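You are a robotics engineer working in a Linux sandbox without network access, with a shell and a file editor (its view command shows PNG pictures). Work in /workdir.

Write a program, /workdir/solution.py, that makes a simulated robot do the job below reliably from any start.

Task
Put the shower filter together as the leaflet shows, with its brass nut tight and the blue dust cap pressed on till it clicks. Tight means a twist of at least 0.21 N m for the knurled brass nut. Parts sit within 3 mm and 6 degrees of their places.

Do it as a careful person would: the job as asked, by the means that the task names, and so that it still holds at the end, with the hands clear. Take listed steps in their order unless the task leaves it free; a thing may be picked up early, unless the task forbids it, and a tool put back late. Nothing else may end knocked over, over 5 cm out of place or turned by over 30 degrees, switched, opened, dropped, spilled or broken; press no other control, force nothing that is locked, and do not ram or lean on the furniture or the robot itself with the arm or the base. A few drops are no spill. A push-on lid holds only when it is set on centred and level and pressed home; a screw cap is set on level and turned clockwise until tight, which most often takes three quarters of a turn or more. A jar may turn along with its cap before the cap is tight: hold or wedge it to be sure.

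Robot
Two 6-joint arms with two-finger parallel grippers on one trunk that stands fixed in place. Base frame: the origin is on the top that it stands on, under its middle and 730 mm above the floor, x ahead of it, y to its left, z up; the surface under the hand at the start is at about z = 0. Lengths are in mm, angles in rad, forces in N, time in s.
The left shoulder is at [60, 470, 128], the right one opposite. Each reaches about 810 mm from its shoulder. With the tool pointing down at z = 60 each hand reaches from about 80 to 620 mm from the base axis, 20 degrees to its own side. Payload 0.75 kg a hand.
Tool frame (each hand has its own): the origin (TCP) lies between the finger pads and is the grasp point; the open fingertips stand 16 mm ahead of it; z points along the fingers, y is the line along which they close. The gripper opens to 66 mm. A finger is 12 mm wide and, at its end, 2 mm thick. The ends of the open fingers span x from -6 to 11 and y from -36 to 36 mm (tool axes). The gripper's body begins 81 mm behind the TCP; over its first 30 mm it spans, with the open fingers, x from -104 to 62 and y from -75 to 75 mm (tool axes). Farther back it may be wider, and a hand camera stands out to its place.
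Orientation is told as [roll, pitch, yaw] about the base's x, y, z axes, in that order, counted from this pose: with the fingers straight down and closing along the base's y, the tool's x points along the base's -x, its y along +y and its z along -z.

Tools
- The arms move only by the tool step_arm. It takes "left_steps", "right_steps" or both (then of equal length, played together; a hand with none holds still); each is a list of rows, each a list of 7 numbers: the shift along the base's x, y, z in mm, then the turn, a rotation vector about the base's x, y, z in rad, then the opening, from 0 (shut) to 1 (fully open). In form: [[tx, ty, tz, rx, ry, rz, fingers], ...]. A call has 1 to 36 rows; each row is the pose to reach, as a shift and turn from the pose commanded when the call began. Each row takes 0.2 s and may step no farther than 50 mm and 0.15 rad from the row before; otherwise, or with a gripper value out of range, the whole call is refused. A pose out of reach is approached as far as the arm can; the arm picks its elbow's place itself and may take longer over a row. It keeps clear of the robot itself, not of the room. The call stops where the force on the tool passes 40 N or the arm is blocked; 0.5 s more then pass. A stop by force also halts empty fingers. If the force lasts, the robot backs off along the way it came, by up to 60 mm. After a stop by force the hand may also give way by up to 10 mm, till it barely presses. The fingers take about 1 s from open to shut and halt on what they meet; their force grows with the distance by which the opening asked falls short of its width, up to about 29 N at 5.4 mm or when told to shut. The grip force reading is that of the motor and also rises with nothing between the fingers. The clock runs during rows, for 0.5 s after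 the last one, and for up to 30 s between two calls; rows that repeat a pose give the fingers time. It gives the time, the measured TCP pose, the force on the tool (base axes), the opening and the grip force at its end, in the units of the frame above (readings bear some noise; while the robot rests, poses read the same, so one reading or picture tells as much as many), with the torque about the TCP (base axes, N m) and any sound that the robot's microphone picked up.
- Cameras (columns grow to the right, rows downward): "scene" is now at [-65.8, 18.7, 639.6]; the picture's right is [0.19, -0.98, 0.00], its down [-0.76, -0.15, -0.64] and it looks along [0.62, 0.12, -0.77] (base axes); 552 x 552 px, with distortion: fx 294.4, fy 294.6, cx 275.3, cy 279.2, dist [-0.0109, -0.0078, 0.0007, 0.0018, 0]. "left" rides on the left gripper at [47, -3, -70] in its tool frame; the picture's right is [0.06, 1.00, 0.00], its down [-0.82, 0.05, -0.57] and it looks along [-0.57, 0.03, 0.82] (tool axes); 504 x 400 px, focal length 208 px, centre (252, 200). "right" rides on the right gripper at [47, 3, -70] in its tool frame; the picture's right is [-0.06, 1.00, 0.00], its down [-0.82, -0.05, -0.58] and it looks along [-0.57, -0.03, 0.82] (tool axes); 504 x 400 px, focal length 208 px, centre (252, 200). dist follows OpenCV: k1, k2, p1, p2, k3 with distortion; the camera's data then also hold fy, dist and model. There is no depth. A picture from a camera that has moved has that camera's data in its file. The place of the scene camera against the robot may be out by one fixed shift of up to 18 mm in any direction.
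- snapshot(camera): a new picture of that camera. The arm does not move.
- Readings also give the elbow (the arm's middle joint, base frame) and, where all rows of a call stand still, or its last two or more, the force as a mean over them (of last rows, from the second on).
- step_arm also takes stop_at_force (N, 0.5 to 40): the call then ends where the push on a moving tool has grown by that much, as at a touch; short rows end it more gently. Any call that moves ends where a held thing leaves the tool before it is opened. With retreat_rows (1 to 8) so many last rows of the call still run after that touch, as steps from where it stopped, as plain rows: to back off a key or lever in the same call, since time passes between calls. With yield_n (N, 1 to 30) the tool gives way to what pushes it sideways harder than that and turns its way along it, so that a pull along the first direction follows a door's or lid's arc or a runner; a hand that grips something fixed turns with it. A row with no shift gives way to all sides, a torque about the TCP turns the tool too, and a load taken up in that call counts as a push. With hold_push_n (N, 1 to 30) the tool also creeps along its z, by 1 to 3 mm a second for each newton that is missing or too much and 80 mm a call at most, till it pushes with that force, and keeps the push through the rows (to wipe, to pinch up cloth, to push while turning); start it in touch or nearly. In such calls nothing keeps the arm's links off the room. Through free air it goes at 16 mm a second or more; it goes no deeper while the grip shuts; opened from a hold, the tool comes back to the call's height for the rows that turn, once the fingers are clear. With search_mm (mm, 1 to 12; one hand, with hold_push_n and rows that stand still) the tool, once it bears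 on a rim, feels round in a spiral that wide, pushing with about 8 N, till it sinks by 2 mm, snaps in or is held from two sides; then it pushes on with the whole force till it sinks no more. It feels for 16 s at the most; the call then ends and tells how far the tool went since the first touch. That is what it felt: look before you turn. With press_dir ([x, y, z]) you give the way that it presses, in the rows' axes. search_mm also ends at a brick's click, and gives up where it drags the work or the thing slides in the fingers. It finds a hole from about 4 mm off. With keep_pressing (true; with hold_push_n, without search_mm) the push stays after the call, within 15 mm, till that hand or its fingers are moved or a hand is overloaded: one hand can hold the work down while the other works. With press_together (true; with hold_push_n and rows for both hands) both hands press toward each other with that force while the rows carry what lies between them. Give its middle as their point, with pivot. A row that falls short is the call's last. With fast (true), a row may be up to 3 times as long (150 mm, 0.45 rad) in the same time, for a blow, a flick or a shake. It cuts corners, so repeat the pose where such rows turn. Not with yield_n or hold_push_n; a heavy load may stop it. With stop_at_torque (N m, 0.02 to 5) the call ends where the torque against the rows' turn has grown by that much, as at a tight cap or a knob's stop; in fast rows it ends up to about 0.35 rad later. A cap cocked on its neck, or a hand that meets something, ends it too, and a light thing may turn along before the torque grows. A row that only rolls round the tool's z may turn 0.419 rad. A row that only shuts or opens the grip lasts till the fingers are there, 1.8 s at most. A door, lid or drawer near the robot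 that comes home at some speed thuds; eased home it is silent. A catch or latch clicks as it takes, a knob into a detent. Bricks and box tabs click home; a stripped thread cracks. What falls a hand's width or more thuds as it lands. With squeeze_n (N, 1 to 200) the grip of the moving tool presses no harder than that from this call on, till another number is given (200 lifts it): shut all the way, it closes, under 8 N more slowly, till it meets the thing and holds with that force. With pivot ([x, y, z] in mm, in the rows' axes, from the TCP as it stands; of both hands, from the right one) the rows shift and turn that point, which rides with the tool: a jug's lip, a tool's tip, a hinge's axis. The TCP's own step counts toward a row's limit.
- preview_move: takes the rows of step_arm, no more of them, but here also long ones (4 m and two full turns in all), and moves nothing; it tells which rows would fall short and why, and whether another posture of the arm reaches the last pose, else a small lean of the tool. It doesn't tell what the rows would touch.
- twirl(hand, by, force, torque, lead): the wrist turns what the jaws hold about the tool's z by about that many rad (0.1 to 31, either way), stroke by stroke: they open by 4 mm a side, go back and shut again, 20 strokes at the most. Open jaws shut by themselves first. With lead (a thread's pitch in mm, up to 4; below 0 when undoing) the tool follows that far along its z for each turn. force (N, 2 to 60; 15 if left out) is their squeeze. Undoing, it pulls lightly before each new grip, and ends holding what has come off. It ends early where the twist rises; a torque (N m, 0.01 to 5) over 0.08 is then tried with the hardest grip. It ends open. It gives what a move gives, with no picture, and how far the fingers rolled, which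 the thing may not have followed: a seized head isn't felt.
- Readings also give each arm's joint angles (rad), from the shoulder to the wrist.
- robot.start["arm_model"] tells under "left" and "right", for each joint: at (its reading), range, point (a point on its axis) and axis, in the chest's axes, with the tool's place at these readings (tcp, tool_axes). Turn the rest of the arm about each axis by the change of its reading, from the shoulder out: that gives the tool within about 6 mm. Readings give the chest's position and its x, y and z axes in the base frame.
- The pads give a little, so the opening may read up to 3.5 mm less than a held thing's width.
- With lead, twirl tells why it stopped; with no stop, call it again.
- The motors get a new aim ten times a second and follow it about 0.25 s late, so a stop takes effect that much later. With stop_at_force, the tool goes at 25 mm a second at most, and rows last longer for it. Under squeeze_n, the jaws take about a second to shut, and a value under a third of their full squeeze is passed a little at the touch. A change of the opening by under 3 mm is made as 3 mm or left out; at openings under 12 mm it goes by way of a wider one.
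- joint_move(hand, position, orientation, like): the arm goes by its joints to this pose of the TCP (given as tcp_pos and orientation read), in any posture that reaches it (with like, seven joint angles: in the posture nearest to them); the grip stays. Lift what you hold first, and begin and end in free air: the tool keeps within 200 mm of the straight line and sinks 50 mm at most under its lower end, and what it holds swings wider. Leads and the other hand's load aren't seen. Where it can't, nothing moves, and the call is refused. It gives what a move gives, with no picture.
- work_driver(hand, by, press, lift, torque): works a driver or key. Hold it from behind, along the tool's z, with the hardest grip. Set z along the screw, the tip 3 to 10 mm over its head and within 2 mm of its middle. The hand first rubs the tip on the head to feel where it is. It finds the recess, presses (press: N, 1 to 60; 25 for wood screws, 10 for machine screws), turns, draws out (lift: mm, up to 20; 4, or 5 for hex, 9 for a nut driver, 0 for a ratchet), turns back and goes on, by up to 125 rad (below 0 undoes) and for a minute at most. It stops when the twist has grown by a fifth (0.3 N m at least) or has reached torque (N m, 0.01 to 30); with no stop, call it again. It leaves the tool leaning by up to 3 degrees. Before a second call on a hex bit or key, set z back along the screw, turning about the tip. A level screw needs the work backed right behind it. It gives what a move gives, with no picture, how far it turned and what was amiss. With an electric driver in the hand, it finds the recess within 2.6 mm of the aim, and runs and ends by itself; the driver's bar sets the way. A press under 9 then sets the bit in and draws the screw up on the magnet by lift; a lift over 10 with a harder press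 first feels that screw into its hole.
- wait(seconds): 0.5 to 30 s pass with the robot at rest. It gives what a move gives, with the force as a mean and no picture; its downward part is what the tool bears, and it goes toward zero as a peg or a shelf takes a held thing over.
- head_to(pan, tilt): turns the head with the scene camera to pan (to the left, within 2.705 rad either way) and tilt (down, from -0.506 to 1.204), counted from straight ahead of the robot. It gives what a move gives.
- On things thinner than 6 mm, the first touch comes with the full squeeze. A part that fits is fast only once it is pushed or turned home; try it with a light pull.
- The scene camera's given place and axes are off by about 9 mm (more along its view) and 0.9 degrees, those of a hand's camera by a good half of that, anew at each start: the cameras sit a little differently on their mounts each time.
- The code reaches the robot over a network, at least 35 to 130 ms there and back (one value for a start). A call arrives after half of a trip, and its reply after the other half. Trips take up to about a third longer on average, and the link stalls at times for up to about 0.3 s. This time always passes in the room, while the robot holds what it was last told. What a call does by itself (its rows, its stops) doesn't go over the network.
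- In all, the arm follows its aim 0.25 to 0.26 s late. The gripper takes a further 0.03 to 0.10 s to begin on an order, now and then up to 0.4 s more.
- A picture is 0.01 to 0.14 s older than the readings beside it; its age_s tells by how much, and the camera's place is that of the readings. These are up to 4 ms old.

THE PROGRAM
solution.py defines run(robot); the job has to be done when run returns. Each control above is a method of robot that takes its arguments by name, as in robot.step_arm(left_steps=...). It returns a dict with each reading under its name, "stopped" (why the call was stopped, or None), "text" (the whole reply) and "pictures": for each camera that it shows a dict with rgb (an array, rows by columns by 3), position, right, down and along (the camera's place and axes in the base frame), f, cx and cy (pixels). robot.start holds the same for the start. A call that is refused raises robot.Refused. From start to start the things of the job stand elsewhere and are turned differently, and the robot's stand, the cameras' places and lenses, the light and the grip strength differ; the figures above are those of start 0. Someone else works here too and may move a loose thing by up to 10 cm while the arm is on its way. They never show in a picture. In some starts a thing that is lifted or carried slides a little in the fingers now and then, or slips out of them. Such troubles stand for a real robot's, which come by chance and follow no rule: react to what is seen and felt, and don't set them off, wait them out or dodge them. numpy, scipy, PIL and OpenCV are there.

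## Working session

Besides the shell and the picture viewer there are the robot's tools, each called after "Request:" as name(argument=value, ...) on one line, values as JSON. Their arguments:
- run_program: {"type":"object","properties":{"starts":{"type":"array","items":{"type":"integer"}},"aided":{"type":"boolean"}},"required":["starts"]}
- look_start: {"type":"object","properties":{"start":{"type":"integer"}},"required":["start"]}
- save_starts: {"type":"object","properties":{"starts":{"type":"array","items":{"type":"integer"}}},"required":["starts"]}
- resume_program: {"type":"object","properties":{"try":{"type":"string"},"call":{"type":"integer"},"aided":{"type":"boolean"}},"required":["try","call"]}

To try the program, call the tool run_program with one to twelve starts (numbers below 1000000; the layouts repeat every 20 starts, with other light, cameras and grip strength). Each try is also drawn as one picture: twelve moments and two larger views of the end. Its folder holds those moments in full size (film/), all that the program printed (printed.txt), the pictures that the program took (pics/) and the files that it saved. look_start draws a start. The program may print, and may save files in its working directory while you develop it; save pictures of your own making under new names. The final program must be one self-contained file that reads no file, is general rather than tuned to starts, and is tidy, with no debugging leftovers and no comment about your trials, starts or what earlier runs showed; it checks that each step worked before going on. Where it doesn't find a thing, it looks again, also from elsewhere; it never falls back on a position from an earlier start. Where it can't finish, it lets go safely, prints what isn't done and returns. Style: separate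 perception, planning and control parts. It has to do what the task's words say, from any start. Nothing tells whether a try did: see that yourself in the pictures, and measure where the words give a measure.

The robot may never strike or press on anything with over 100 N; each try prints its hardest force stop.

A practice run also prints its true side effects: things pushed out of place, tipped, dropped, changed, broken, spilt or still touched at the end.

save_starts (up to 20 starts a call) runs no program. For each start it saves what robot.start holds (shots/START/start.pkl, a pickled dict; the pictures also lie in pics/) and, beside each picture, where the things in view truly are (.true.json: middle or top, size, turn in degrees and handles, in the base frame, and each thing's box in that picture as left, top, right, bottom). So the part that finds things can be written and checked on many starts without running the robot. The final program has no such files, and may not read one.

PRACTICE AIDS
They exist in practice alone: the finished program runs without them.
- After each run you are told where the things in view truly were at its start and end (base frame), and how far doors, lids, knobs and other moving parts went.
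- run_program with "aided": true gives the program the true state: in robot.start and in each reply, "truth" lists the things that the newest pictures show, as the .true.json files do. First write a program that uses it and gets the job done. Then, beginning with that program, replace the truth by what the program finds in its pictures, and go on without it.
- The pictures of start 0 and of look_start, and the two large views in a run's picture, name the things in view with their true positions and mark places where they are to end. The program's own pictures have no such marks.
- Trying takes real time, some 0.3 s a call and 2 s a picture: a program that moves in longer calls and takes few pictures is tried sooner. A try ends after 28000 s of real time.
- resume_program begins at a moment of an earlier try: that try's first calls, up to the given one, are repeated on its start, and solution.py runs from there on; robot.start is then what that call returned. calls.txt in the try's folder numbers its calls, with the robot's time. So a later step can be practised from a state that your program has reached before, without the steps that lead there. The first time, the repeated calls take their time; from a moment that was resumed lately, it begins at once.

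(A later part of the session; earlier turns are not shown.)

```bash
cd /workdir; cat src/g_job.py
```

```text
# ----------------------------------------------------------------------------------------
# The job
# ----------------------------------------------------------------------------------------

ATTEMPTS = 8
HEAD_POSES = (0.0, 0.95), (0.6, 0.9), (-0.6, 0.9)
SWEEP = np.array([(320, 130, 0), (320, 400, 0), (170, 200, 0), (480, 250, 0)])
NUDGES = 1.1 * np.array([0 * X, 0 * X, X, -X, Y, -Y])      # aims beside the post's axis, for one try each
BASE_PUSH, HARDEST_GRIP, CAP_PUSHES = 18, 200, (12, 17, 22, 26, 30)

# Twists in N m: where the nut begins to bite, and what it is pulled to, well past the 0.21 that count as tight.
BITING, TIGHT = 0.17, 0.28


class Rig:
    """The two arms with their cameras: gets about, and finds things."""

    def __init__(self, robot):
        self.robot, self.world = robot, World(robot)
        self.planner = Planner(self.world)
        self.arms = {side: Arm(robot, self.world, side) for side in SIDES}

    def go(self, side, joints):
        if not abs(joints - self.world.joints(side)).max() < 0.03:
            self.arms[side].travel(self.planner.route(side, joints))

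    def reach(self, side, tool):
        """Brings the tool to that pose, with the other arm out of the way."""
        self.park(other_side(side))
        self.go(side, self.world.joints_at(side, tool))

    def parked(self, side):
        return abs(self.world.joints(side) - self.planner.parking(side)).max() < 0.1

    def park(self, *sides):
        for side in itertools.filterfalse(self.parked, sides):
            try:
                self.go(side, self.planner.parking(side))
            except Blocked:
                for first in (other_side(side), side):
                    self.go(first, self.planner.parking(first))

    def rise(self, side):
        tool = self.planner.clear_above(side)
        if tool[2, 3] > self.world.tool(side)[2, 3] + 2:
            self.arms[side].line(tool, 12)

    def look(self, side, anew=None, slack=None):
        return self.world.snapshot(side).review(anew, slack)

    def confirm(self, sides, *names):
        """Looks with these hands; raises Trouble unless the base and the parts are about where they were."""
        before = self.world.pose(BASE)
        seen = set().union(*map(self.look, sides))
        if not seen & {BASE, *self.world.stack}:
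            self.world.studied.discard(BASE)
            raise Trouble("the base doesn't show where it should be")
        for name in names:
            if name not in seen:
                raise Trouble(f"the {name} doesn't show where it should be")
        change = motion_between(before, self.world.pose(BASE))
        if length(change[:3]) > 20 or length(change[3:]) > 0.35:
            raise Trouble("the base has been moved")

    def view(self, side, point, distance):
        """Points the hand's camera at that point; tells whether it could."""
        tool = self.planner.viewpoint(side, point, distance)
        if tool is not None:
            self.reach(side, tool)
        return tool is not None

    def watch(self, side):
        """Points the hand's camera at the post from aside; tells whether it could."""
        joints = self.planner.lookout(side)
        if joints is None:
            return False
        if not self.world.held[side] and self.world.gaps[side] < 55:
            self.arms[side].grip(FULL_GAP)
        try:
            self.go(side, joints)
        except Blocked:
            return False
        return True

    def study(self, name, side):
        """Looks at a thing from close by; tells whether it was made out."""
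        if name == BASE:
            self.park(other_side(side))
            return self.watch(side) and BASE in self.look(side)
        return self.view(side, self.world.centre(name), 150) and name in self.look(side, anew=name)

    def sightings(self, name):
        """Looks for a thing from ever new places, and yields each time that it seems to show."""
        if name in self.world.located:
            yield
        for pan, tilt in HEAD_POSES:
            self.park(*SIDES)
            self.world.turn_head(pan, tilt)
            if self.world.snapshot("scene").find(name):
                yield
        for side, spot in itertools.product(SIDES, SWEEP):
            spot = spot * [1, np.sign(self.world.shoulders[side][1, 3]), 1]
            if self.view(side, spot, 200) and self.world.snapshot(side).find(name):
                yield

    def locate(self, name):
        """Makes sure that a hand's camera has made the thing out."""
        if name in self.world.studied:
            return
        for _ in self.sightings(name):
            if any(self.study(name, side) for side in self.world.sides_near(name)):
                return
            self.world.lose(name)
        raise Trouble(f"the {name} is nowhere to be seen")

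    def survey(self):
        """Finds all things with the head's camera, then lets the hands' cameras look closer."""
        world = self.world
        for side in SIDES:
            Sight(world, side, self.robot.start["pictures"][side]).set_camera()
            self.arms[side].travel([self.planner.parking(side)])
        sight = world.snapshot("scene")
        for name in SHAPES:
            sight.find(name)
        self.locate(BASE)
        for side in world.sides_near(BASE):
            if side != world.sides_near(BASE)[0]:
                self.study(BASE, side)
            for name in SEATS:
                if name in world.located - world.studied and world.sides_near(name)[0] == side:
                    self.study(name, side)

    def from_above(self):
        return sorted(SIDES, key=lambda side: -self.world.tool(side)[2, 3])

    def withdraw(self):
        """Lets go of all that isn't carried and lifts the hands clear, the higher one first."""
        for side in self.from_above():
            if not self.arms[side].opening and not self.world.held[side]:
                self.arms[side].grip(min(self.world.gaps[side] + 14, FULL_GAP))
            self.rise(side)


class Job(Rig):
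    """The assembly. Each step checks its outcome and raises Trouble if that is amiss."""

    def __init__(self, robot):
        super().__init__(robot)
        self.steps = [("find the parts", self.survey),
                      *((f"put the {name} on", partial(self.mount, name)) for name in SEATS if name != CAP),
                      ("tighten the nut", self.tighten),
                      ("let go of the nut", self.stand_clear),
                      ("press the cap on", self.press_cap)]

    def run(self):
        """Works through the steps; those that are left in the list are not done."""
        while self.steps:
            self.persist(self.steps[0][1])
            del self.steps[0]

    def persist(self, step):
        for attempt in range(ATTEMPTS):
            try:
                if attempt:
                    self.withdraw()
                return step()
            except Trouble:
                if attempt == ATTEMPTS - 1:
                    raise

    def stand_clear(self):
        """Sets down what is still carried and takes both arms away from the work."""
        for side, name in self.world.held.items():
            if name:
                self.set_down(name, side, self.planner.resting_place(name, side))
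        self.withdraw()
        self.park(*self.from_above())

    # Taking and placing

    def fetch(self, name):
        """Takes the part from the table, or off the post; returns the hand that has it."""
        world, shape = self.world, SHAPES[name]
        self.locate(name)
        pick = self.planner.pick(name)
        side, arm = pick.side, self.arms[pick.side]
        arm.grip(open_gap(shape))
        self.reach(side, shifted(pick.tool, HOVER * Z))
        on_table = world.belief.parents[name] is None
        for lift, anew in ((18, name if on_table else None), (0, None)):
            if name not in self.look(side, anew, {name: SHOVED}):
                world.studied.discard(name)
                raise Trouble(f"the {name} doesn't show where it was")
            if not pick.adjust(shape, world.pose(name)) or not self.planner.allows(name, pick):
                raise Trouble(f"the {name} lies otherwise than it seemed")
            arm.line(shifted(pick.tool, lift * Z), 6)
            arm.settle(shifted(pick.tool, lift * Z), tolerance=(1, 0.8, 0.8 + lift / 15, 0.03, 0.03, 0.06))
        arm.grip(0)
        if not shape.fills(world.gaps[side]):
            raise Trouble(f"the fingers missed the {name}")
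        world.take(name, side, pick.frame)
        self.rise(side)
        self.look(side)
        return side

    def set_down(self, name, side, pose):
        world, arm = self.world, self.arms[side]
        self.reach(side, shifted(pose, HOVER * Z) @ world.grip(name))
        self.look(side)
        arm.line(shifted(pose, 7 * Z) @ world.grip(name), 6)
        arm.settle(shifted(pose, Z), inverse(world.grip(name)), (2, 2, 0.7, 0.03, 0.03, 0.1))
        world.release(side)
        arm.grip(open_gap(SHAPES[name]))
        arm.line(shifted(arm.tool, HOVER * Z))
        self.look(side, anew=name)

    def mount(self, name):
        """Brings the part from wherever it is to its seat on the base."""
        world = self.world
        self.locate(BASE)
        if name in world.at_post and self.seated(name, world.sides_near(BASE)):
            return
        for _ in range(3):
            side = world.holder(name) or self.fetch(name)
            frame, cost = self.planner.seating(name, side, world.grip(name))
            if np.isfinite(cost):
                self.thread(name, side, frame)
                if not self.seated(name, [other_side(side), side]):
                    raise Trouble(f"the {name} doesn't sit on its seat")
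                return
            self.set_down(name, side, self.planner.resting_place(name, side))
        raise Trouble(f"no grip takes the {name} to the post")

    def align(self, name, eyes, frame, mouth, nudge):
        """Brings the held part by sight to where a dip of the shoulder takes it into the mouth."""
        world, arm = self.world, self.arms[self.world.holder(name)]

        def poised(least, most):
            entering = world.joints_at(arm.side, world.on_post(frame, mouth) @ pose_of(nudge) @ world.grip(name))
            gap = np.clip(world.from_post(name)[2] - mouth, least, most)
            return world.links_at(arm.side, dipped(entering, -gap))[-1] @ inverse(world.grip(name))

        if world.from_post(name)[2] > mouth + 20:
            arm.line(poised(7, 7) @ world.grip(name), 5)
        for _ in range(5):
            if length(motion_between(poised(4, 7), world.pose(name))[3:5]) > 0.13:
                raise Trouble(f"the {name} has slid in the fingers")
            arm.settle(poised(4, 7), inverse(world.grip(name)), (0.3, 0.3, 2, 0.02, 0.02, 0.15))
            world.loosen(name, 0.2 * GRIPPED)
            self.confirm(eyes, name)
            if length((poised(0, 20) - world.pose(name))[:2, 3]) < 0.55:
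                return

    def enter(self, name, eyes, frame, mouth):
        """Takes the held part over a mouth; where it bears on the rim, lifts it and aims anew."""
        world, arm = self.world, self.arms[self.world.holder(name)]
        inside = (mouth + max(mouth - 8, SEATS[name])) / 2
        for nudge in NUDGES:
            self.align(name, eyes, frame, mouth, nudge)
            arm.dip(world.from_post(name)[2] - inside + 5)
            world.loosen(name, 0.5 * GRIPPED)
            self.confirm(eyes)
            if world.from_post(name)[2] < inside and length(world.from_post(name)[:2]) < 3:
                return
            arm.dip(world.from_post(name)[2] - mouth - 6)
            world.loosen(name, 0.5 * GRIPPED)
            world.loosen(BASE, JOLTED)
            self.confirm(eyes, name)
        raise Trouble(f"the {name} doesn't slide on")

    def thread(self, name, side, frame):
        """Slides the held part, turned like the frame, down the post and lets it go."""
        world, arm, other = self.world, self.arms[side], other_side(side)
        self.reach(side, world.on_post(frame, ENTRY) @ world.grip(name))
        eyes = [other] * self.watch(other) + [side]
        self.confirm(eyes, name)
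        for mouth in MOUTHS.get(name, [POST_HEIGHT]):
            self.enter(name, eyes, frame, mouth)
        height = self.planner.release_height(name, side, frame)
        if height < world.from_post(name)[2] - 1.5:
            arm.line(world.on_post(frame, height) @ world.grip(name), learn=False)
        world.release(side)
        arm.grip(open_gap(SHAPES[name]))
        self.rise(side)

    def seated(self, name, sides):
        """Looks with one hand after the other; tells whether the part is seen to sit on its seat."""
        world = self.world
        world.loosen(BASE, JOLTED)
        for side in sides:
            if self.watch(side) and world.snapshot(side).find_on_post(name):
                above = world.from_post(name)[2] - SEATS[name]
                if above < 2.2:
                    world.stack.append(name)
                if not 2.2 <= above < 6:
                    return name in world.stack
            self.park(side)
        return False

    # The nut and the cap

    def hold_base(self, side):
        """Pins the base's plate to the table with the fingertips of that hand."""
        world, arm = self.world, self.arms[side]
        tool, gap = self.planner.holding(side)
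        arm.grip(max(gap, NUT_GAP))
        self.reach(side, shifted(world.pose(BASE) @ tool, 25 * Z) @ pose_of(-25 * Z))
        self.confirm([side])
        arm.grip(gap)
        arm.line(shifted(world.pose(BASE) @ tool, 5 * Z), 6)
        arm.settle(shifted(world.pose(BASE) @ tool, 4 * Z), tolerance=(1.5, 1.5, 1.5, 0.03, 0.03, 0.02))
        arm.line(world.pose(BASE) @ tool, 2, learn=False)
        arm.press(BASE_PUSH, keep=True)

    def grip_nut(self, side, aside):
        """Takes hold of the nut, that far along the pads from the wrist's axis; returns its way left to go."""
        world, arm = self.world, self.arms[side]
        for _ in range(3):
            world.loosen(BASE, JOLTED)
            world.loosen(NUT, [0, 0, 2, 0, 0, 0])
            self.confirm([side], NUT)
            height = max(world.from_post(NUT)[2], NUT_TIGHT_HEIGHT)
            goal = world.on_post(arm.tool @ TOOL_DOWN, height + NUT_GRIP) @ TOOL_DOWN @ pose_of(-aside * X)
            if length((goal - arm.tool)[:3, 3]) < 6:
                break
            arm.line(goal, 4)
        arm.settle(goal, tolerance=(0.45, 0.45, 1.1, 0.015, 0.015, 1))
        arm.grip(0, HARDEST_GRIP)
        if not SHAPES[NUT].fills(world.gaps[side]):
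            raise Trouble("the fingers missed the nut")
        return height - NUT_TIGHT_HEIGHT

    def spin_nut(self, side, last):
        """One long stroke, near the seat in small steps; tells whether the nut bit on the way."""
        arm = self.arms[side]
        near_seat = self.grip_nut(side, 0.7) < 2.2
        start, count = arm.tool, 1 + near_seat * int((last - arm.joints[5]) / 0.25)
        for angle in np.linspace(arm.joints[5], last, count + 1)[1:]:
            if arm.wring(angle, BITING) or arm.twist > BITING or length((arm.tool - start)[:2, 3]) > 2.5:
                return True
        return False

    def screw_down(self, side, first, last):
        """Turns the nut until it takes the full twist.

        Under load the nut rolls along the pads, so once it bites the strokes are short and
        take it in the pads' middle.
        """
        arm, biting = self.arms[side], False
        for _ in range(int(12 * 2 * np.pi / (last - first)) + 10):
            if not biting:
                biting = self.spin_nut(side, last)
            else:
                way_left = self.grip_nut(side, PAD[0])
                if arm.wring(arm.joints[5] + 0.35, TIGHT, 0.04):
                    if way_left > 2.2:
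                        raise Trouble(f"the nut sticks {way_left:.0f} mm above its seat")
                    return
                biting = arm.twist > 0.7 * BITING
            arm.grip(NUT_GAP)
            if not biting or arm.joints[5] > last - 0.35:
                arm.roll(first)
        raise Trouble("the nut doesn't get tight")

    def tighten(self):
        world = self.world
        self.locate(BASE)
        side = self.planner.turning()
        self.hold_base(other_side(side))
        first, last = self.planner.stroke(side)
        self.arms[side].grip(NUT_GAP)
        above = world.joints_at(side, world.pose(BASE) @ pose_of((SEATS[NUT] + NUT_GRIP + 12) * Z) @ TOOL_DOWN)
        self.go(side, np.r_[above[:5], first])
        self.screw_down(side, first, last)
        print(f"The nut is tight: it took {TIGHT} N m and still bears {self.arms[side].twist:.2f}.")

    def press_cap(self):
        world = self.world
        self.mount(CAP)
        side, tool = self.planner.pressing()
        arm = self.arms[side]
        if not self.clicked():
            arm.grip(NUT_GAP)
            self.reach(side, shifted(world.pose(BASE) @ tool, 18 * Z))
            self.confirm([side], CAP)
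            arm.grip(0)
            arm.line(shifted(world.pose(BASE) @ tool, 5 * Z), 3)
            arm.settle(shifted(world.pose(BASE) @ tool, 4 * Z), tolerance=(0.8, 0.8, 1, 0.03, 0.03, 1))
            arm.line(world.pose(BASE) @ tool, 2, learn=False)
            for force in CAP_PUSHES:
                if not self.clicked():
                    arm.press(force)
            arm.line(shifted(arm.tool, 30 * Z))
            arm.grip(NUT_GAP)
        if not self.clicked():
            raise Trouble("the cap doesn't click")
        if not self.seated(CAP, [side, other_side(side)]):
            raise Trouble("the cap doesn't sit on its seat")
        print("The cap has clicked home.")

    def clicked(self):
        return any(word in arm.sounds for arm in self.arms.values() for word in ("snap", "click"))
```

```bash
cd /workdir; cat src/f_control.py src/h_main.py
```

```text
# ----------------------------------------------------------------------------------------
# Control
# ----------------------------------------------------------------------------------------

GRIP_FORCE = 20


class Lag:
    """Learns by how much a command has to lead an arm's joints: a linear Kalman filter.

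    The unknowns, six of each: the error in the pose that the robot is thought to aim at, and
    each joint's constant sag, its sag under gravity, and the half width of its friction.
    """

    MEAN = np.r_[np.zeros(6), np.array([0, 5, -5, 0, 0, 0, 0, -15, 10, 0, -10, 0, 3, 17, 8, 3, 3, 3]) * 1e-3]
    SIGMA = np.r_[3, 3, 7, 0, 0, 0, np.array([3, 12, 12, 6, 8, 4, 0, 20, 15, 10, 10, 0, 1.5, 5, 4, 1.5, 2, 2]) * 1e-3]
    DRIFT = np.array([1, 4, 4, 1.5, 3, 2]) * 1e-3

    def __init__(self):
        self.mean, self.covariance = self.MEAN.copy(), np.diag(self.SIGMA ** 2)

    @staticmethod
    def effects(joints, way):
        tool, motions = joint_motions(joints)
        at_tool, at_hand = (adjoint(pose_of(-point)) @ motions for point in place(tool, np.outer([0, -110], Z)))
        return np.hstack([np.linalg.inv(at_tool), np.eye(6), np.diag(-at_hand[2] / 400), np.diag(way)])

    def lead(self, joints, way=np.zeros(6)):
        return self.effects(joints, way) @ self.mean

    def learn(self, joints, way, miss, travel):
        """Takes in how far the moving joints fell short; returns the correction of the aim."""
        self.covariance[6:12, 6:12] += np.diag(self.DRIFT ** 2 * min(travel, 1) + 3e-4 ** 2)
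        effects = self.effects(joints, way)[way != 0]
        spread = effects @ self.covariance @ effects.T + 0.002 ** 2 * np.eye(len(effects))
        miss = miss[way != 0]
        spread *= max(1, miss @ np.linalg.solve(spread, miss) / 40)
        gain = self.covariance @ effects.T @ np.linalg.inv(spread)
        self.mean += gain @ miss
        self.covariance -= gain @ effects @ self.covariance
        error, self.mean[:6] = self.mean[:6].copy(), 0
        return error


class Arm:
    """Moves one arm by joint angles, making up for its sag and for its joints' friction."""

    JITTER = np.array([1.5, 4, 5, 1.5, 1.5, 1.5]) * 1e-3
    MAX_ROWS = 36

    def __init__(self, robot, world, side):
        self.robot, self.world, self.side = robot, world, side
        self.opening, self.reading, self.lag, self.sounds = 1.0, robot.start, Lag(), ""
        self.aim = shifted(TOOL_DOWN, np.add(robot.start[side + "_tcp_pos"], 4 * Z))

    @property
    def joints(self):
        return self.world.joints(self.side)

    @property
    def tool(self):
        return self.world.tool(self.side)

    def send(self, rows, aim, **options):
        """Runs rows of shifts and turns; raises Trouble if they are cut short or the load is lost."""
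        world, side, load = self.world, self.side, self.world.held[self.side]
        steps = [[*map(float, row), self.opening] for row in rows]
        try:
            self.reading = reading = self.robot.step_arm(**{side + "_steps": steps}, **options)
        except self.robot.Refused as refusal:
            raise Trouble(f"the {side} arm refused to move ({refusal})") from refusal
        world.note(reading)
        self.sounds += str(reading.get("heard", ""))
        self.aim = aim
        stop = reading["stopped"] or "out of reach" * ("out of reach" in reading["text"])
        if stop:
            self.rebase()
        if load and not SHAPES[load].fills(world.gaps[side]):
            world.release(side)
            raise Trouble(f"the {load} slipped out of the {side} hand")
        if stop:
            raise Stopped(f"the {side} arm was stopped ({stop})")

    def rebase(self):
        """The robot has changed its aim by itself: it now lies near the measured pose."""
        self.aim = self.world.shoulders[self.side] @ link_poses(self.joints)[-1]
        self.lag.covariance[:6, :6] += np.diag([5, 5, 9, 0.02, 0.02, 0.02]) ** 2

    def play(self, commands, **options):
        """Commands these joint angles in turn, with rows in between where a step is too long."""
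        aims, goals = [], self.world.shoulders[self.side] @ link_poses(np.array(commands))[-1]
        for start, end in itertools.pairwise([self.aim, *goals]):
            motion = motion_between(start, end)
            count = int(max(length(motion[:3]) / 45, length(motion[3:]) / 0.148)) + 1
            aims += list(start @ moved(np.outer(np.arange(1, count + 1) / count, motion)))
        for first in range(0, len(aims), self.MAX_ROWS):
            batch = aims[first:first + self.MAX_ROWS]
            rows = [[*(aim - self.aim)[:3, 3], *turn_of(aim @ inverse(self.aim))] for aim in batch]
            self.send(rows, batch[-1], **options)

    def follow(self, path, learn=True, **options):
        """Runs through the joint angles, leading each joint by its friction, and ends at ease."""
        start, way, ways = self.joints, np.zeros(6), []
        for step in np.diff([start, *path], axis=0):
            way = np.where(abs(step) > 3e-4, np.sign(step), way)
            ways.append(way)
        stations = [(start, 0.8 * ways[0]), *zip(path, ways), (path[-1], way), (path[-1], 0 * way)]
        self.play([joints + self.lag.lead(joints, way) for joints, way in stations], **options)
        if learn:
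            error = self.lag.learn(path[-1], way, path[-1] - self.joints, abs(path[-1] - start).max())
            self.aim = pose_of(self.aim[:3, 3] - error[:3], turn_of(pose_of(turn=-error[3:]) @ self.aim))

    def travel(self, waypoints):
        """Goes through the waypoints, straight in joint angles, easing in and out of each leg."""
        path = []
        for start, end in itertools.pairwise([self.joints, *waypoints]):
            tools = link_poses(np.linspace(start, end, 9))[-1]
            steps = np.array([motion_between(*pair) for pair in itertools.pairwise(tools)])
            count = int(8 * max(length(steps[:, :3]).max() / 26, length(steps[:, 3:]).max() / 0.1)) + 3
            pace = np.minimum(np.minimum(np.arange(count) + 1, count - np.arange(count)), 2)
            path += list(start + np.outer(np.cumsum(pace) / pace.sum(), end - start))
        self.follow(np.array(path))

    def line(self, tool, step=8.0, learn=True):
        """Goes straight to the pose, by that many mm a row."""
        start = self.tool
        motion = motion_between(start, tool)
        count = int(max(length(motion[:3]) / step, length(motion[3:]) / 0.08)) + 1
        path = self.world.joints_at(self.side, start @ moved(np.outer(np.arange(1, count + 1) / count, motion)))
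        if not (joint_room(path) > -0.2).all():
            raise Trouble(f"the {self.side} arm can't reach its goal")
        self.follow(path, learn)

    def dip(self, depth):
        """Lowers the tool by the shoulder alone, so that no other joint's friction sways it."""
        count = int(abs(depth) / 3) + 1
        self.follow(np.linspace(self.joints, dipped(self.joints, depth), count + 1)[1:], learn=False)

    def roll(self, angle, step=0.14, **options):
        """Turns the last joint to that angle."""
        count = int(abs(angle - self.joints[5]) / step) + 1
        self.follow(np.linspace(self.joints, [*self.joints[:5], angle], count + 1)[1:], learn=False, **options)

    def wring(self, angle, torque, step=0.14):
        """Rolls to that angle, but only until the twist has grown by torque; tells whether it did."""
        try:
            self.roll(angle, step, stop_at_torque=torque)
        except Stopped:
            if "torque" not in str(self.reading["stopped"]):
                raise
            return True
        return False

    def settle(self, goal, frame=np.eye(4), tolerance=(0.4, 0.4, 1.0, 0.015, 0.015, 0.04)):
        """Brings a frame that rides on the tool to the goal, with as few joints as will do."""
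        weights = 1 / np.array(tolerance)
        subsets = np.array(list(itertools.product([0, 1], repeat=6))[1:])
        for attempt in range(7):
            error = motion_between(goal, self.tool @ frame) * weights
            if error @ error < (1.5 if attempt < 3 else 3):
                break
            flange, motions = joint_motions(self.joints + self.world.belief.values[self.side, "joints"])
            effects = weights[:, None] * (adjoint(inverse(flange @ frame)) @ motions) * subsets[:, None]
            steps = -np.linalg.pinv(effects) @ error
            cost = (length(error + np.einsum("kij,kj->ki", effects, steps)) ** 2
                    + ((effects * self.JITTER) ** 2).sum((1, 2)))
            step = steps[cost.argmin()]
            self.follow([self.joints + step * min(1, 0.06 / abs(step).max())])

    def grip(self, gap, force=GRIP_FORCE):
        """Opens or shuts the fingers."""
        self.opening = gap / FULL_GAP
        self.send(np.zeros((2, 6)), self.aim, squeeze_n=force)

    def press(self, force, keep=False):
        """Pushes down on what the fingertips touch; with keep, until the arm next moves.

        The shoulder gives most, so a push along its arc is one that doesn't shove sideways.
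        """
        before, after = (link_poses(dipped(self.joints, depth))[-1][:3, 3] for depth in (0, 1))
        self.send(np.zeros((12, 6)), self.aim, hold_push_n=force, press_dir=unit(after - before).tolist(),
                  keep_pressing=keep)
        self.rebase()

    @property
    def twist(self):
        """The torque, in N m, against a clockwise turn of the tool that points down."""
        return self.reading[self.side + "_torque"][2]


def run(robot):
    job = Job(robot)
    try:
        job.run()
    except Trouble as trouble:
        print(f"Gave up: {trouble}. Not done: {'; '.join(title for title, _ in job.steps)}.")
    try:
        job.persist(job.stand_clear)
    except Trouble as trouble:
        print(f"The hands are not clear: {trouble}.")
```

```bash
cd /workdir; cat src/a_geometry.py src/b_things.py src/c_robot.py
```

```text
"""Puts the shower filter together: stacks its parts on the post, tightens the nut, presses the cap on.

Lengths are in mm and angles in rad. A pose is a 4 x 4 matrix; a motion is a shift and a
rotation vector, six numbers. The file has these parts: geometry, models of the things and
of the robot, perception, planning, control, and the job itself.
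"""
import itertools
from dataclasses import dataclass
from functools import partial

import cv2
import numpy as np
from scipy.sparse.csgraph import dijkstra
from scipy.spatial.transform import Rotation

RANDOM = np.random.default_rng(0)
X, Y, Z = np.eye(3)


class Trouble(Exception):
    """A step did not work out."""


class Blocked(Trouble):
    """An arm has no way to its goal."""


class Stopped(Trouble):
    """A move was cut short."""


# ----------------------------------------------------------------------------------------
# Geometry
# ----------------------------------------------------------------------------------------

def pose_of(position=(0, 0, 0), turn=(0, 0, 0)):
    """Pose(s) from position(s) and rotation vector(s)."""
    position, turn = np.broadcast_arrays(np.asarray(position, float), np.asarray(turn, float))
    pose = np.zeros(turn.shape[:-1] + (4, 4))
    rotation = Rotation.from_rotvec(turn.reshape(-1, 3).copy()).as_matrix()
    pose[..., :3, :3] = rotation.reshape(turn.shape + (3,))
    pose[..., :3, 3] = position
    pose[..., 3, 3] = 1
    return pose


def turned(axis, angle):
    return pose_of(turn=np.multiply.outer(angle, axis))


def moved(motion):
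    return pose_of(motion[..., :3], motion[..., 3:])


def shifted(pose, shift):
    """The pose shifted along the axes of the frame that it is given in."""
    return pose_of(shift) @ pose


def inverse(pose):
    return np.linalg.inv(pose)


def turn_of(rotation):
    return Rotation.from_matrix(rotation[:3, :3]).as_rotvec()


def motion_between(start, end):
    """The motion, in the axes of start, that takes it to end."""
    step = inverse(start) @ end
    return np.r_[step[:3, 3], turn_of(step)]


def place(pose, points):
    """Points given in the pose's frame, in the frame that the pose is given in."""
    return points @ np.swapaxes(pose[..., :3, :3], -1, -2) + pose[..., None, :3, 3]


def adjoint(pose):
    """Matrix that restates a small motion of the pose's frame in the outer frame."""
    rotation = pose[:3, :3]
    lever = np.cross(pose[:3, 3], rotation.T).T
    return np.block([[rotation, lever], [np.zeros((3, 3)), rotation]])


def length(vectors):
    return np.linalg.norm(vectors, axis=-1)


def unit(vectors):
    return vectors / np.maximum(length(vectors), 1e-9)[..., None]


def heading(angle):
    """Level unit vector(s) at that angle from x."""
    return np.stack([np.cos(angle), np.sin(angle), np.zeros_like(angle, float)], -1)


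# ----------------------------------------------------------------------------------------
# Models of the things
# ----------------------------------------------------------------------------------------

@dataclass(frozen=True)
class Solid:
    """A cylinder about z between two heights; with half_width, a box of that footprint."""
    radius: float
    low: float
    high: float
    half_width: float = 0.0

    def distance(self, points):
        """Distance of points from the surface, negative inside."""
        if self.half_width:
            beyond = [abs(points[..., 0]) - self.radius, abs(points[..., 1]) - self.half_width]
        else:
            beyond = [length(points[..., :2]) - self.radius]
        beyond.append(np.maximum(self.low - points[..., 2], points[..., 2] - self.high))
        beyond = np.stack(beyond, -1)
        return length(np.maximum(beyond, 0)) + np.minimum(beyond.max(-1), 0)

    def hides(self, points, eye, margin):
        """Which points lie behind or inside the solid, grown by margin, for that eye."""
        rays = eye - points
        slabs = [(2, self.low - margin, self.high + margin)]
        enter, leave = np.zeros(len(points)), np.ones(len(points))
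        radius = self.radius + margin
        with np.errstate(all="ignore"):
            if self.half_width:
                width = self.half_width + margin
                slabs += [(0, -radius, radius), (1, -width, width)]
            else:
                square = (rays[:, :2] ** 2).sum(1)
                middle = -(points[:, :2] * rays[:, :2]).sum(1) / square
                half = np.sqrt(middle ** 2 - ((points[:, :2] ** 2).sum(1) - radius ** 2) / square)
                enter, leave = np.maximum(enter, middle - half), np.minimum(leave, middle + half)
            for axis, low, high in slabs:
                ends = (np.array([[low], [high]]) - points[:, axis]) / rays[:, axis]
                enter, leave = np.maximum(enter, ends.min(0)), np.minimum(leave, ends.max(0))
        return enter < leave

    def ring(self, count, scale, margin, heights):
        """Points round the solid: its outline times scale, plus margin."""
        way = heading(np.arange(count) * 2.39996)
        size = np.array([self.radius, self.half_width or self.radius, 0])
        if self.half_width:
            way /= abs(way).max(1, keepdims=True)
        return way * (size * np.reshape(scale, (-1, 1)) + margin) + np.outer(heights, Z)

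    def silhouette(self, eye):
        """The straight edges that part the solid from its background, as pairs of ends."""
        if not self.half_width:
            if length(eye[:2]) < 1.1 * self.radius:
                return []
            angles = np.arctan2(eye[1], eye[0]) + np.arccos(self.radius / length(eye[:2])) * np.array([-1, 1])
            return [(foot + self.low * Z, foot + self.high * Z) for foot in self.radius * heading(angles)]
        edges, size = [], np.array([self.radius, self.half_width, 0])
        for out in (X, -X, Y, -Y):
            middle = out * size + (self.low if out @ (eye - out * size) > 0 else self.high) * Z
            half = 0.9 * np.cross(Z, out) * size
            edges.append((middle - half, middle + half))
        return edges


class Shape:
    """Solids, circular edges (radius, height) and the colour by which a thing is known."""

    def __init__(self, colour, solids, rims=(), two_ended=False, bore=0.0, error=0.1):
        self.colour, self.solids, self.two_ended = colour, [Solid(*s) for s in solids], two_ended
        self.bore = bore
        self.error = error * np.array([1, 1, 1, 0.005, 0.005, 0.005])
        self.height = max(solid.high for solid in self.solids)
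        self.rims = [*rims, *((r, self.height - z) for r, z in rims if two_ended)]
        body = self.solids[0]
        self.radius, self.round = body.radius, not body.half_width
        self.middle = pose_of((body.low + body.high) / 2 * Z)
        share = (np.arange(48) + 0.5) / 48
        heights = body.low + (body.high - body.low) * (0.1 + 0.8 * (share * 17 % 1))
        margin = 2 + 0.3 * min(body.radius, 40) + 0.3 * min(body.high - body.low, 25)
        self.inner = body.ring(48, 0.45 + 0.47 * np.sqrt(share), 0, heights)
        self.outer = body.ring(48, 1, margin, heights)

    def centre(self, pose):
        return (pose @ self.middle)[..., :3, 3]

    def fills(self, gap):
        """Whether shut fingers that read this gap have the shape between them."""
        return -4.5 < gap - 2 * self.radius < 2.5

    def ends(self, pose):
        """The pose and, if both ends are alike, the same turned end for end."""
        return [pose] + [pose @ pose_of(self.height * Z, np.pi * X)] * self.two_ended

    def pivot(self, pose):
        """A frame at the centre with the outer frame's axes, as the shape at that pose sees it."""
        return inverse(pose) @ pose_of(self.centre(pose))

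    def edges(self, eye, pixel):
        """Points along the edges, about three pixels apart, and the edges' directions there."""
        lines = [edge for solid in self.solids for edge in solid.silhouette(eye)]
        samples = [sample_line(start, end, 3 * pixel) for start, end in lines]
        for radius, height in self.rims:
            count = int(np.clip(2 * radius / pixel, 10, 90))
            out = heading(np.arange(count) * 2 * np.pi / count)
            samples.append((radius * out + height * Z, np.cross(Z, out)))
        points, directions = map(np.concatenate, zip(*samples))
        seen = ~self.hides(points, eye, -0.3)
        return points[seen], directions[seen]

    def hides(self, points, eye, margin):
        return np.any([solid.hides(points, eye, margin) for solid in self.solids], axis=0)

    def distance(self, points):
        return np.min([solid.distance(points) for solid in self.solids], axis=0)


class Leaflet(Shape):
    """The leaning sheet. Only its lower half stands out, against the table."""

    def __init__(self):
        super().__init__("white", [(148.5, -2, 0, 210)], error=4.0)
        self.inner, self.outer = (cloud[cloud[:, 0] < 0] for cloud in (self.inner, self.outer))

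    def edges(self, eye, pixel):
        points, directions = super().edges(eye, pixel)
        return points[points[:, 0] < 0], directions[points[:, 0] < 0]


def sample_line(start, end, spacing):
    count = int(np.clip(length(end - start) / spacing, 1, 40))
    share = (np.arange(count)[:, None] + 0.5) / count
    return start + share * (end - start), np.tile(unit(end - start), (count, 1))


def cartridge(colour):
    return Shape(colour, [(21.55, 0, 24)], [(21.55, 0), (6.4, 0)], two_ended=True)


BASE, SIEVE, WHITE, BLACK, ORANGE, SLEEVE, TOP, NUT, CAP, LEAFLET = (
    "filter base", "sieve disc", "white cartridge", "black cartridge", "orange cartridge",
    "clear sleeve", "chrome top", "brass nut", "blue cap", "leaflet")
BOARDS = ("board", "other board")
BOARD_HEIGHT, PLATE_HEIGHT, POST_HEIGHT, LEAFLET_LEAN = 8.0, 8.0, 166.0, 0.47

SHAPES = {
    LEAFLET: Leaflet(),
    BASE: Shape("steel", [(44, 3.9, 8, 44), (30.2, 8, 33), (23.8, 33, 37.9), (6.2, 38, 141), (5.4, 141, 166)],
                [(29.1, 34.7), (23.8, 37.9), (6, 164.2), (5, 166)]),
    **{name: Shape("board", [(95, 0, BOARD_HEIGHT, 95)], error=1.0) for name in BOARDS},
    SIEVE: Shape("teal", [(22, 0, 10)], [(22, 0), (19, 0), (9.4, 0), (6.3, 0)], two_ended=True),
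    BLACK: cartridge("black"),
    ORANGE: cartridge("orange"),
    CAP: Shape("blue", [(10, 0, 13.1), (8.6, 13.1, 15.2)], [(10, 0), (10, 13.1), (8.6, 15.2), (6.2, 0)], bore=6.2),
    WHITE: cartridge("white"),
    TOP: Shape("chrome", [(29.1, 5, 15.7), (23.7, 0, 5), (26.2, 15.7, 19)],
               [(29.1, 5), (29.1, 15.7), (26.2, 19), (6, 19), (23.7, 0), (6, 0)]),
    SLEEVE: Shape("clear", [(27.9, 0, 94)], [(27.9, 0), (24.1, 0)], two_ended=True),
    NUT: Shape("brass", [(15, 0, 12)], [(15, 0), (5.75, 0)], two_ended=True),
}

# The parts in the leaflet's order, each with the height at which its underside comes to rest on the post.
SEATS = {SIEVE: 38.5, WHITE: 48.5, BLACK: 72.5, ORANGE: 96.5, SLEEVE: 34.6, TOP: 123.6, NUT: 152.3, CAP: 158.5}
NUT_TIGHT_HEIGHT = 142.4

# The sleeve passes the post freely; it has to find its way over the cartridges and the base's collar.
MOUTHS = {SLEEVE: (120.5, 38.5)}

# Colours, as means and spreads of (lightness, red over green, green over blue), all
# logarithmic and counted from the colour of the table.
COLOURS = {
    "table": [((0, 0, 0), (0.17, 0.04, 0.06)), ((-0.45, 0, 0), (0.3, 0.06, 0.08))],
    "board": [((0.15, -0.055, 0.085), (0.16, 0.025, 0.04))],
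    "white": [((0.58, -0.23, -0.24), (0.18, 0.05, 0.07))],
    "steel": [((0.35, -0.25, -0.26), (0.3, 0.05, 0.06))],
    "chrome": [((0.2, -0.24, -0.26), (0.5, 0.06, 0.07)), ((0.1, -0.15, -0.19), (0.4, 0.05, 0.06))],
    "clear": [((0.06, -0.24, -0.19), (0.15, 0.08, 0.09))],
    "teal": [((-0.05, -1.0, -0.38), (0.3, 0.4, 0.12)), ((0.1, -0.45, -0.3), (0.2, 0.12, 0.07))],
    "black": [((-0.9, -0.25, -0.3), (0.35, 0.09, 0.11)), ((-1.7, -0.25, -0.3), (0.4, 0.15, 0.15))],
    "orange": [((0.05, 0.27, 0.37), (0.28, 0.08, 0.13))],
    "brass": [((-0.1, 0, 0.6), (0.45, 0.09, 0.28))],
    "blue": [((-0.1, -0.66, -0.75), (0.4, 0.22, 0.17))],
}


# ----------------------------------------------------------------------------------------
# Model of the robot
# ----------------------------------------------------------------------------------------

SIDES = ("left", "right")
TOOL_DOWN = turned(Y, np.pi)
FULL_GAP = 66.0

UPPER_ARM = np.array([59.5, 0.0, 300.0])
FOREARM, WRIST_TO_TCP = 300.0, 199.7
JOINT_AXES = np.array([Z, Y, Y, Z, Y, Z])
LINKS = pose_of([0 * Z, 0 * Z, UPPER_ARM, 0 * Z, FOREARM * Z, 0 * Z, WRIST_TO_TCP * Z])
JOINT_LOW = np.array([-2.6, -1.5, 0.42, -2.6, 0.25, -2.9])
JOINT_HIGH = np.array([2.6, 1.15, 2.9, 2.6, 2.1, 2.9])


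def link_poses(joints):
    """Poses of the six joints and of the tool, seen from the shoulder."""
    pose, poses = np.eye(4), []
    for index, axis in enumerate(JOINT_AXES):
        pose = pose @ LINKS[index] @ turned(axis, joints[..., index])
        poses.append(pose)
    return poses + [pose @ LINKS[-1]]


def joint_motions(joints):
    """The tool's pose, and the motion that each joint gives it, about the shoulder (6 x 6)."""
    *links, tool = link_poses(joints)
    columns = [adjoint(link)[:, 3:] @ axis for link, axis in zip(links, JOINT_AXES)]
    return tool, np.array(columns).T


def joints_for(tool):
    """Joint angles, elbow up, for tool pose(s) seen from the shoulder; a stretched arm if out of reach."""
    wrist = tool[..., :3, 3] - WRIST_TO_TCP * tool[..., :3, 2]
    span, upper = length(wrist), length(UPPER_ARM)
    crook = np.arctan2(UPPER_ARM[0], UPPER_ARM[2])
    bend = np.arccos(np.clip((span ** 2 - upper ** 2 - FOREARM ** 2) / (2 * upper * FOREARM), -1, 1))
    swing = np.arctan2(wrist[..., 1], wrist[..., 0])
    lean = (np.arctan2(length(wrist[..., :2]), wrist[..., 2]) - crook
            - np.arctan2(FOREARM * np.sin(bend), upper + FOREARM * np.cos(bend)))
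    elbow = bend + crook
    hand = turned(Y, -lean - elbow) @ turned(Z, -swing) @ tool
    return np.stack([swing, lean, elbow, np.arctan2(hand[..., 1, 2], hand[..., 0, 2]),
                     np.arccos(np.clip(hand[..., 2, 2], -1, 1)),
                     np.arctan2(hand[..., 2, 1], -hand[..., 2, 0])], -1)


def joint_room(joints):
    """Distance to the nearest joint limit or singular posture; negative outside."""
    return np.minimum(joints - JOINT_LOW, JOINT_HIGH - joints).min(-1)


def dipped(joints, depth):
    """The joint angles once the shoulder alone has lowered the tool by that much."""
    return joints + np.eye(6)[1] * depth / length(link_poses(joints)[-1][:2, 3])


def shoulder_pose(start, side):
    return pose_of(np.add(start["chest position"], start["arm_model"][side]["point"][1]))


def read_tool(reading, side):
    turn = Rotation.from_euler("xyz", reading[side + "_orientation"]).as_rotvec()
    return pose_of(reading[side + "_tcp_pos"], turn) @ TOOL_DOWN


def read_camera(picture):
    pose = pose_of(picture["position"])
    axes = np.column_stack([picture["right"], picture["down"], picture["along"]])
    pose[:3, :3] = Rotation.from_matrix(axes).as_matrix()
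    return pose


class Fingers:
    """The two fingers at one opening, as a shape that the hand's camera can be set by."""
    colour, middle, bore, error = "black", np.eye(4), 0.0, np.array([0.2, 0.2, 0.2, 0.001, 0.001, 0.001])
    EDGES = np.array([[(6.2, -0.2, 14.8), (1.1, -0.2, 14.9)],
                      [(-0.6, 0.0, 14.3), (-22.0, 6.0, -43.2)],
                      [(11.4, 8.5, 3.0), (17.1, 21.5, -25.9)]])
    CORNERS = np.array([(8, -0.2, 15), (-0.6, -0.3, 17), (11, 7.6, 5), (18.2, 24, -31.4), (-26, 7, -54),
                        (26, 30, -50), (-26, 40, -54)])

    def __init__(self, gap):
        def both(points):
            return [(points + gap / 2 * Y) * [1, sign, 1] for sign in (1, -1)]
        self.lines, self.corners = np.concatenate(both(self.EDGES)), both(self.CORNERS)
        rim = np.concatenate([np.linspace(*edge, 10) for edge in self.EDGES[1:]])
        inward = 3 * unit(self.EDGES[1:].mean((0, 1)) - rim)
        self.inner, self.outer = np.concatenate(both(rim + inward)), np.concatenate(both(rim - inward))

    def edges(self, eye, pixel):
        return tuple(map(np.concatenate, zip(*(sample_line(*line, 4 * pixel) for line in self.lines))))


def box_corners(*ranges):
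    return np.array(list(itertools.product(*ranges)), float)


def rod_corners(radius, low, high):
    ring = radius * heading(np.arange(8) * np.pi / 4)
    return np.concatenate([ring + low * Z, ring + high * Z])


# Rough hulls of an arm, each with the index of the link that carries it (None: the shoulder).
ARM_HULLS = [(None, rod_corners(105, -128, -105)), (None, rod_corners(68, -128, 30)),
             (1, box_corners((-25, 25), (-45, 45), (0, 320))), (1, box_corners((0, 85), (-45, 45), (270, 330))),
             (2, box_corners((-28, 28), (-40, 40), (0, 320)))]
HAND_HULLS = [(6, box_corners((-28, 28), (-76, 76), (-108, -50))), (6, box_corners((-108, 0), (-26, 26), (-138, -92))),
              (6, box_corners((25, 66), (-18, 18), (-92, -56))), (6, box_corners((-42, 42), (-42, 42), (-215, -100)))]
HEAD_POST = Solid(48, 0, 650)


def other_side(side):
    return SIDES[side == SIDES[0]]
```

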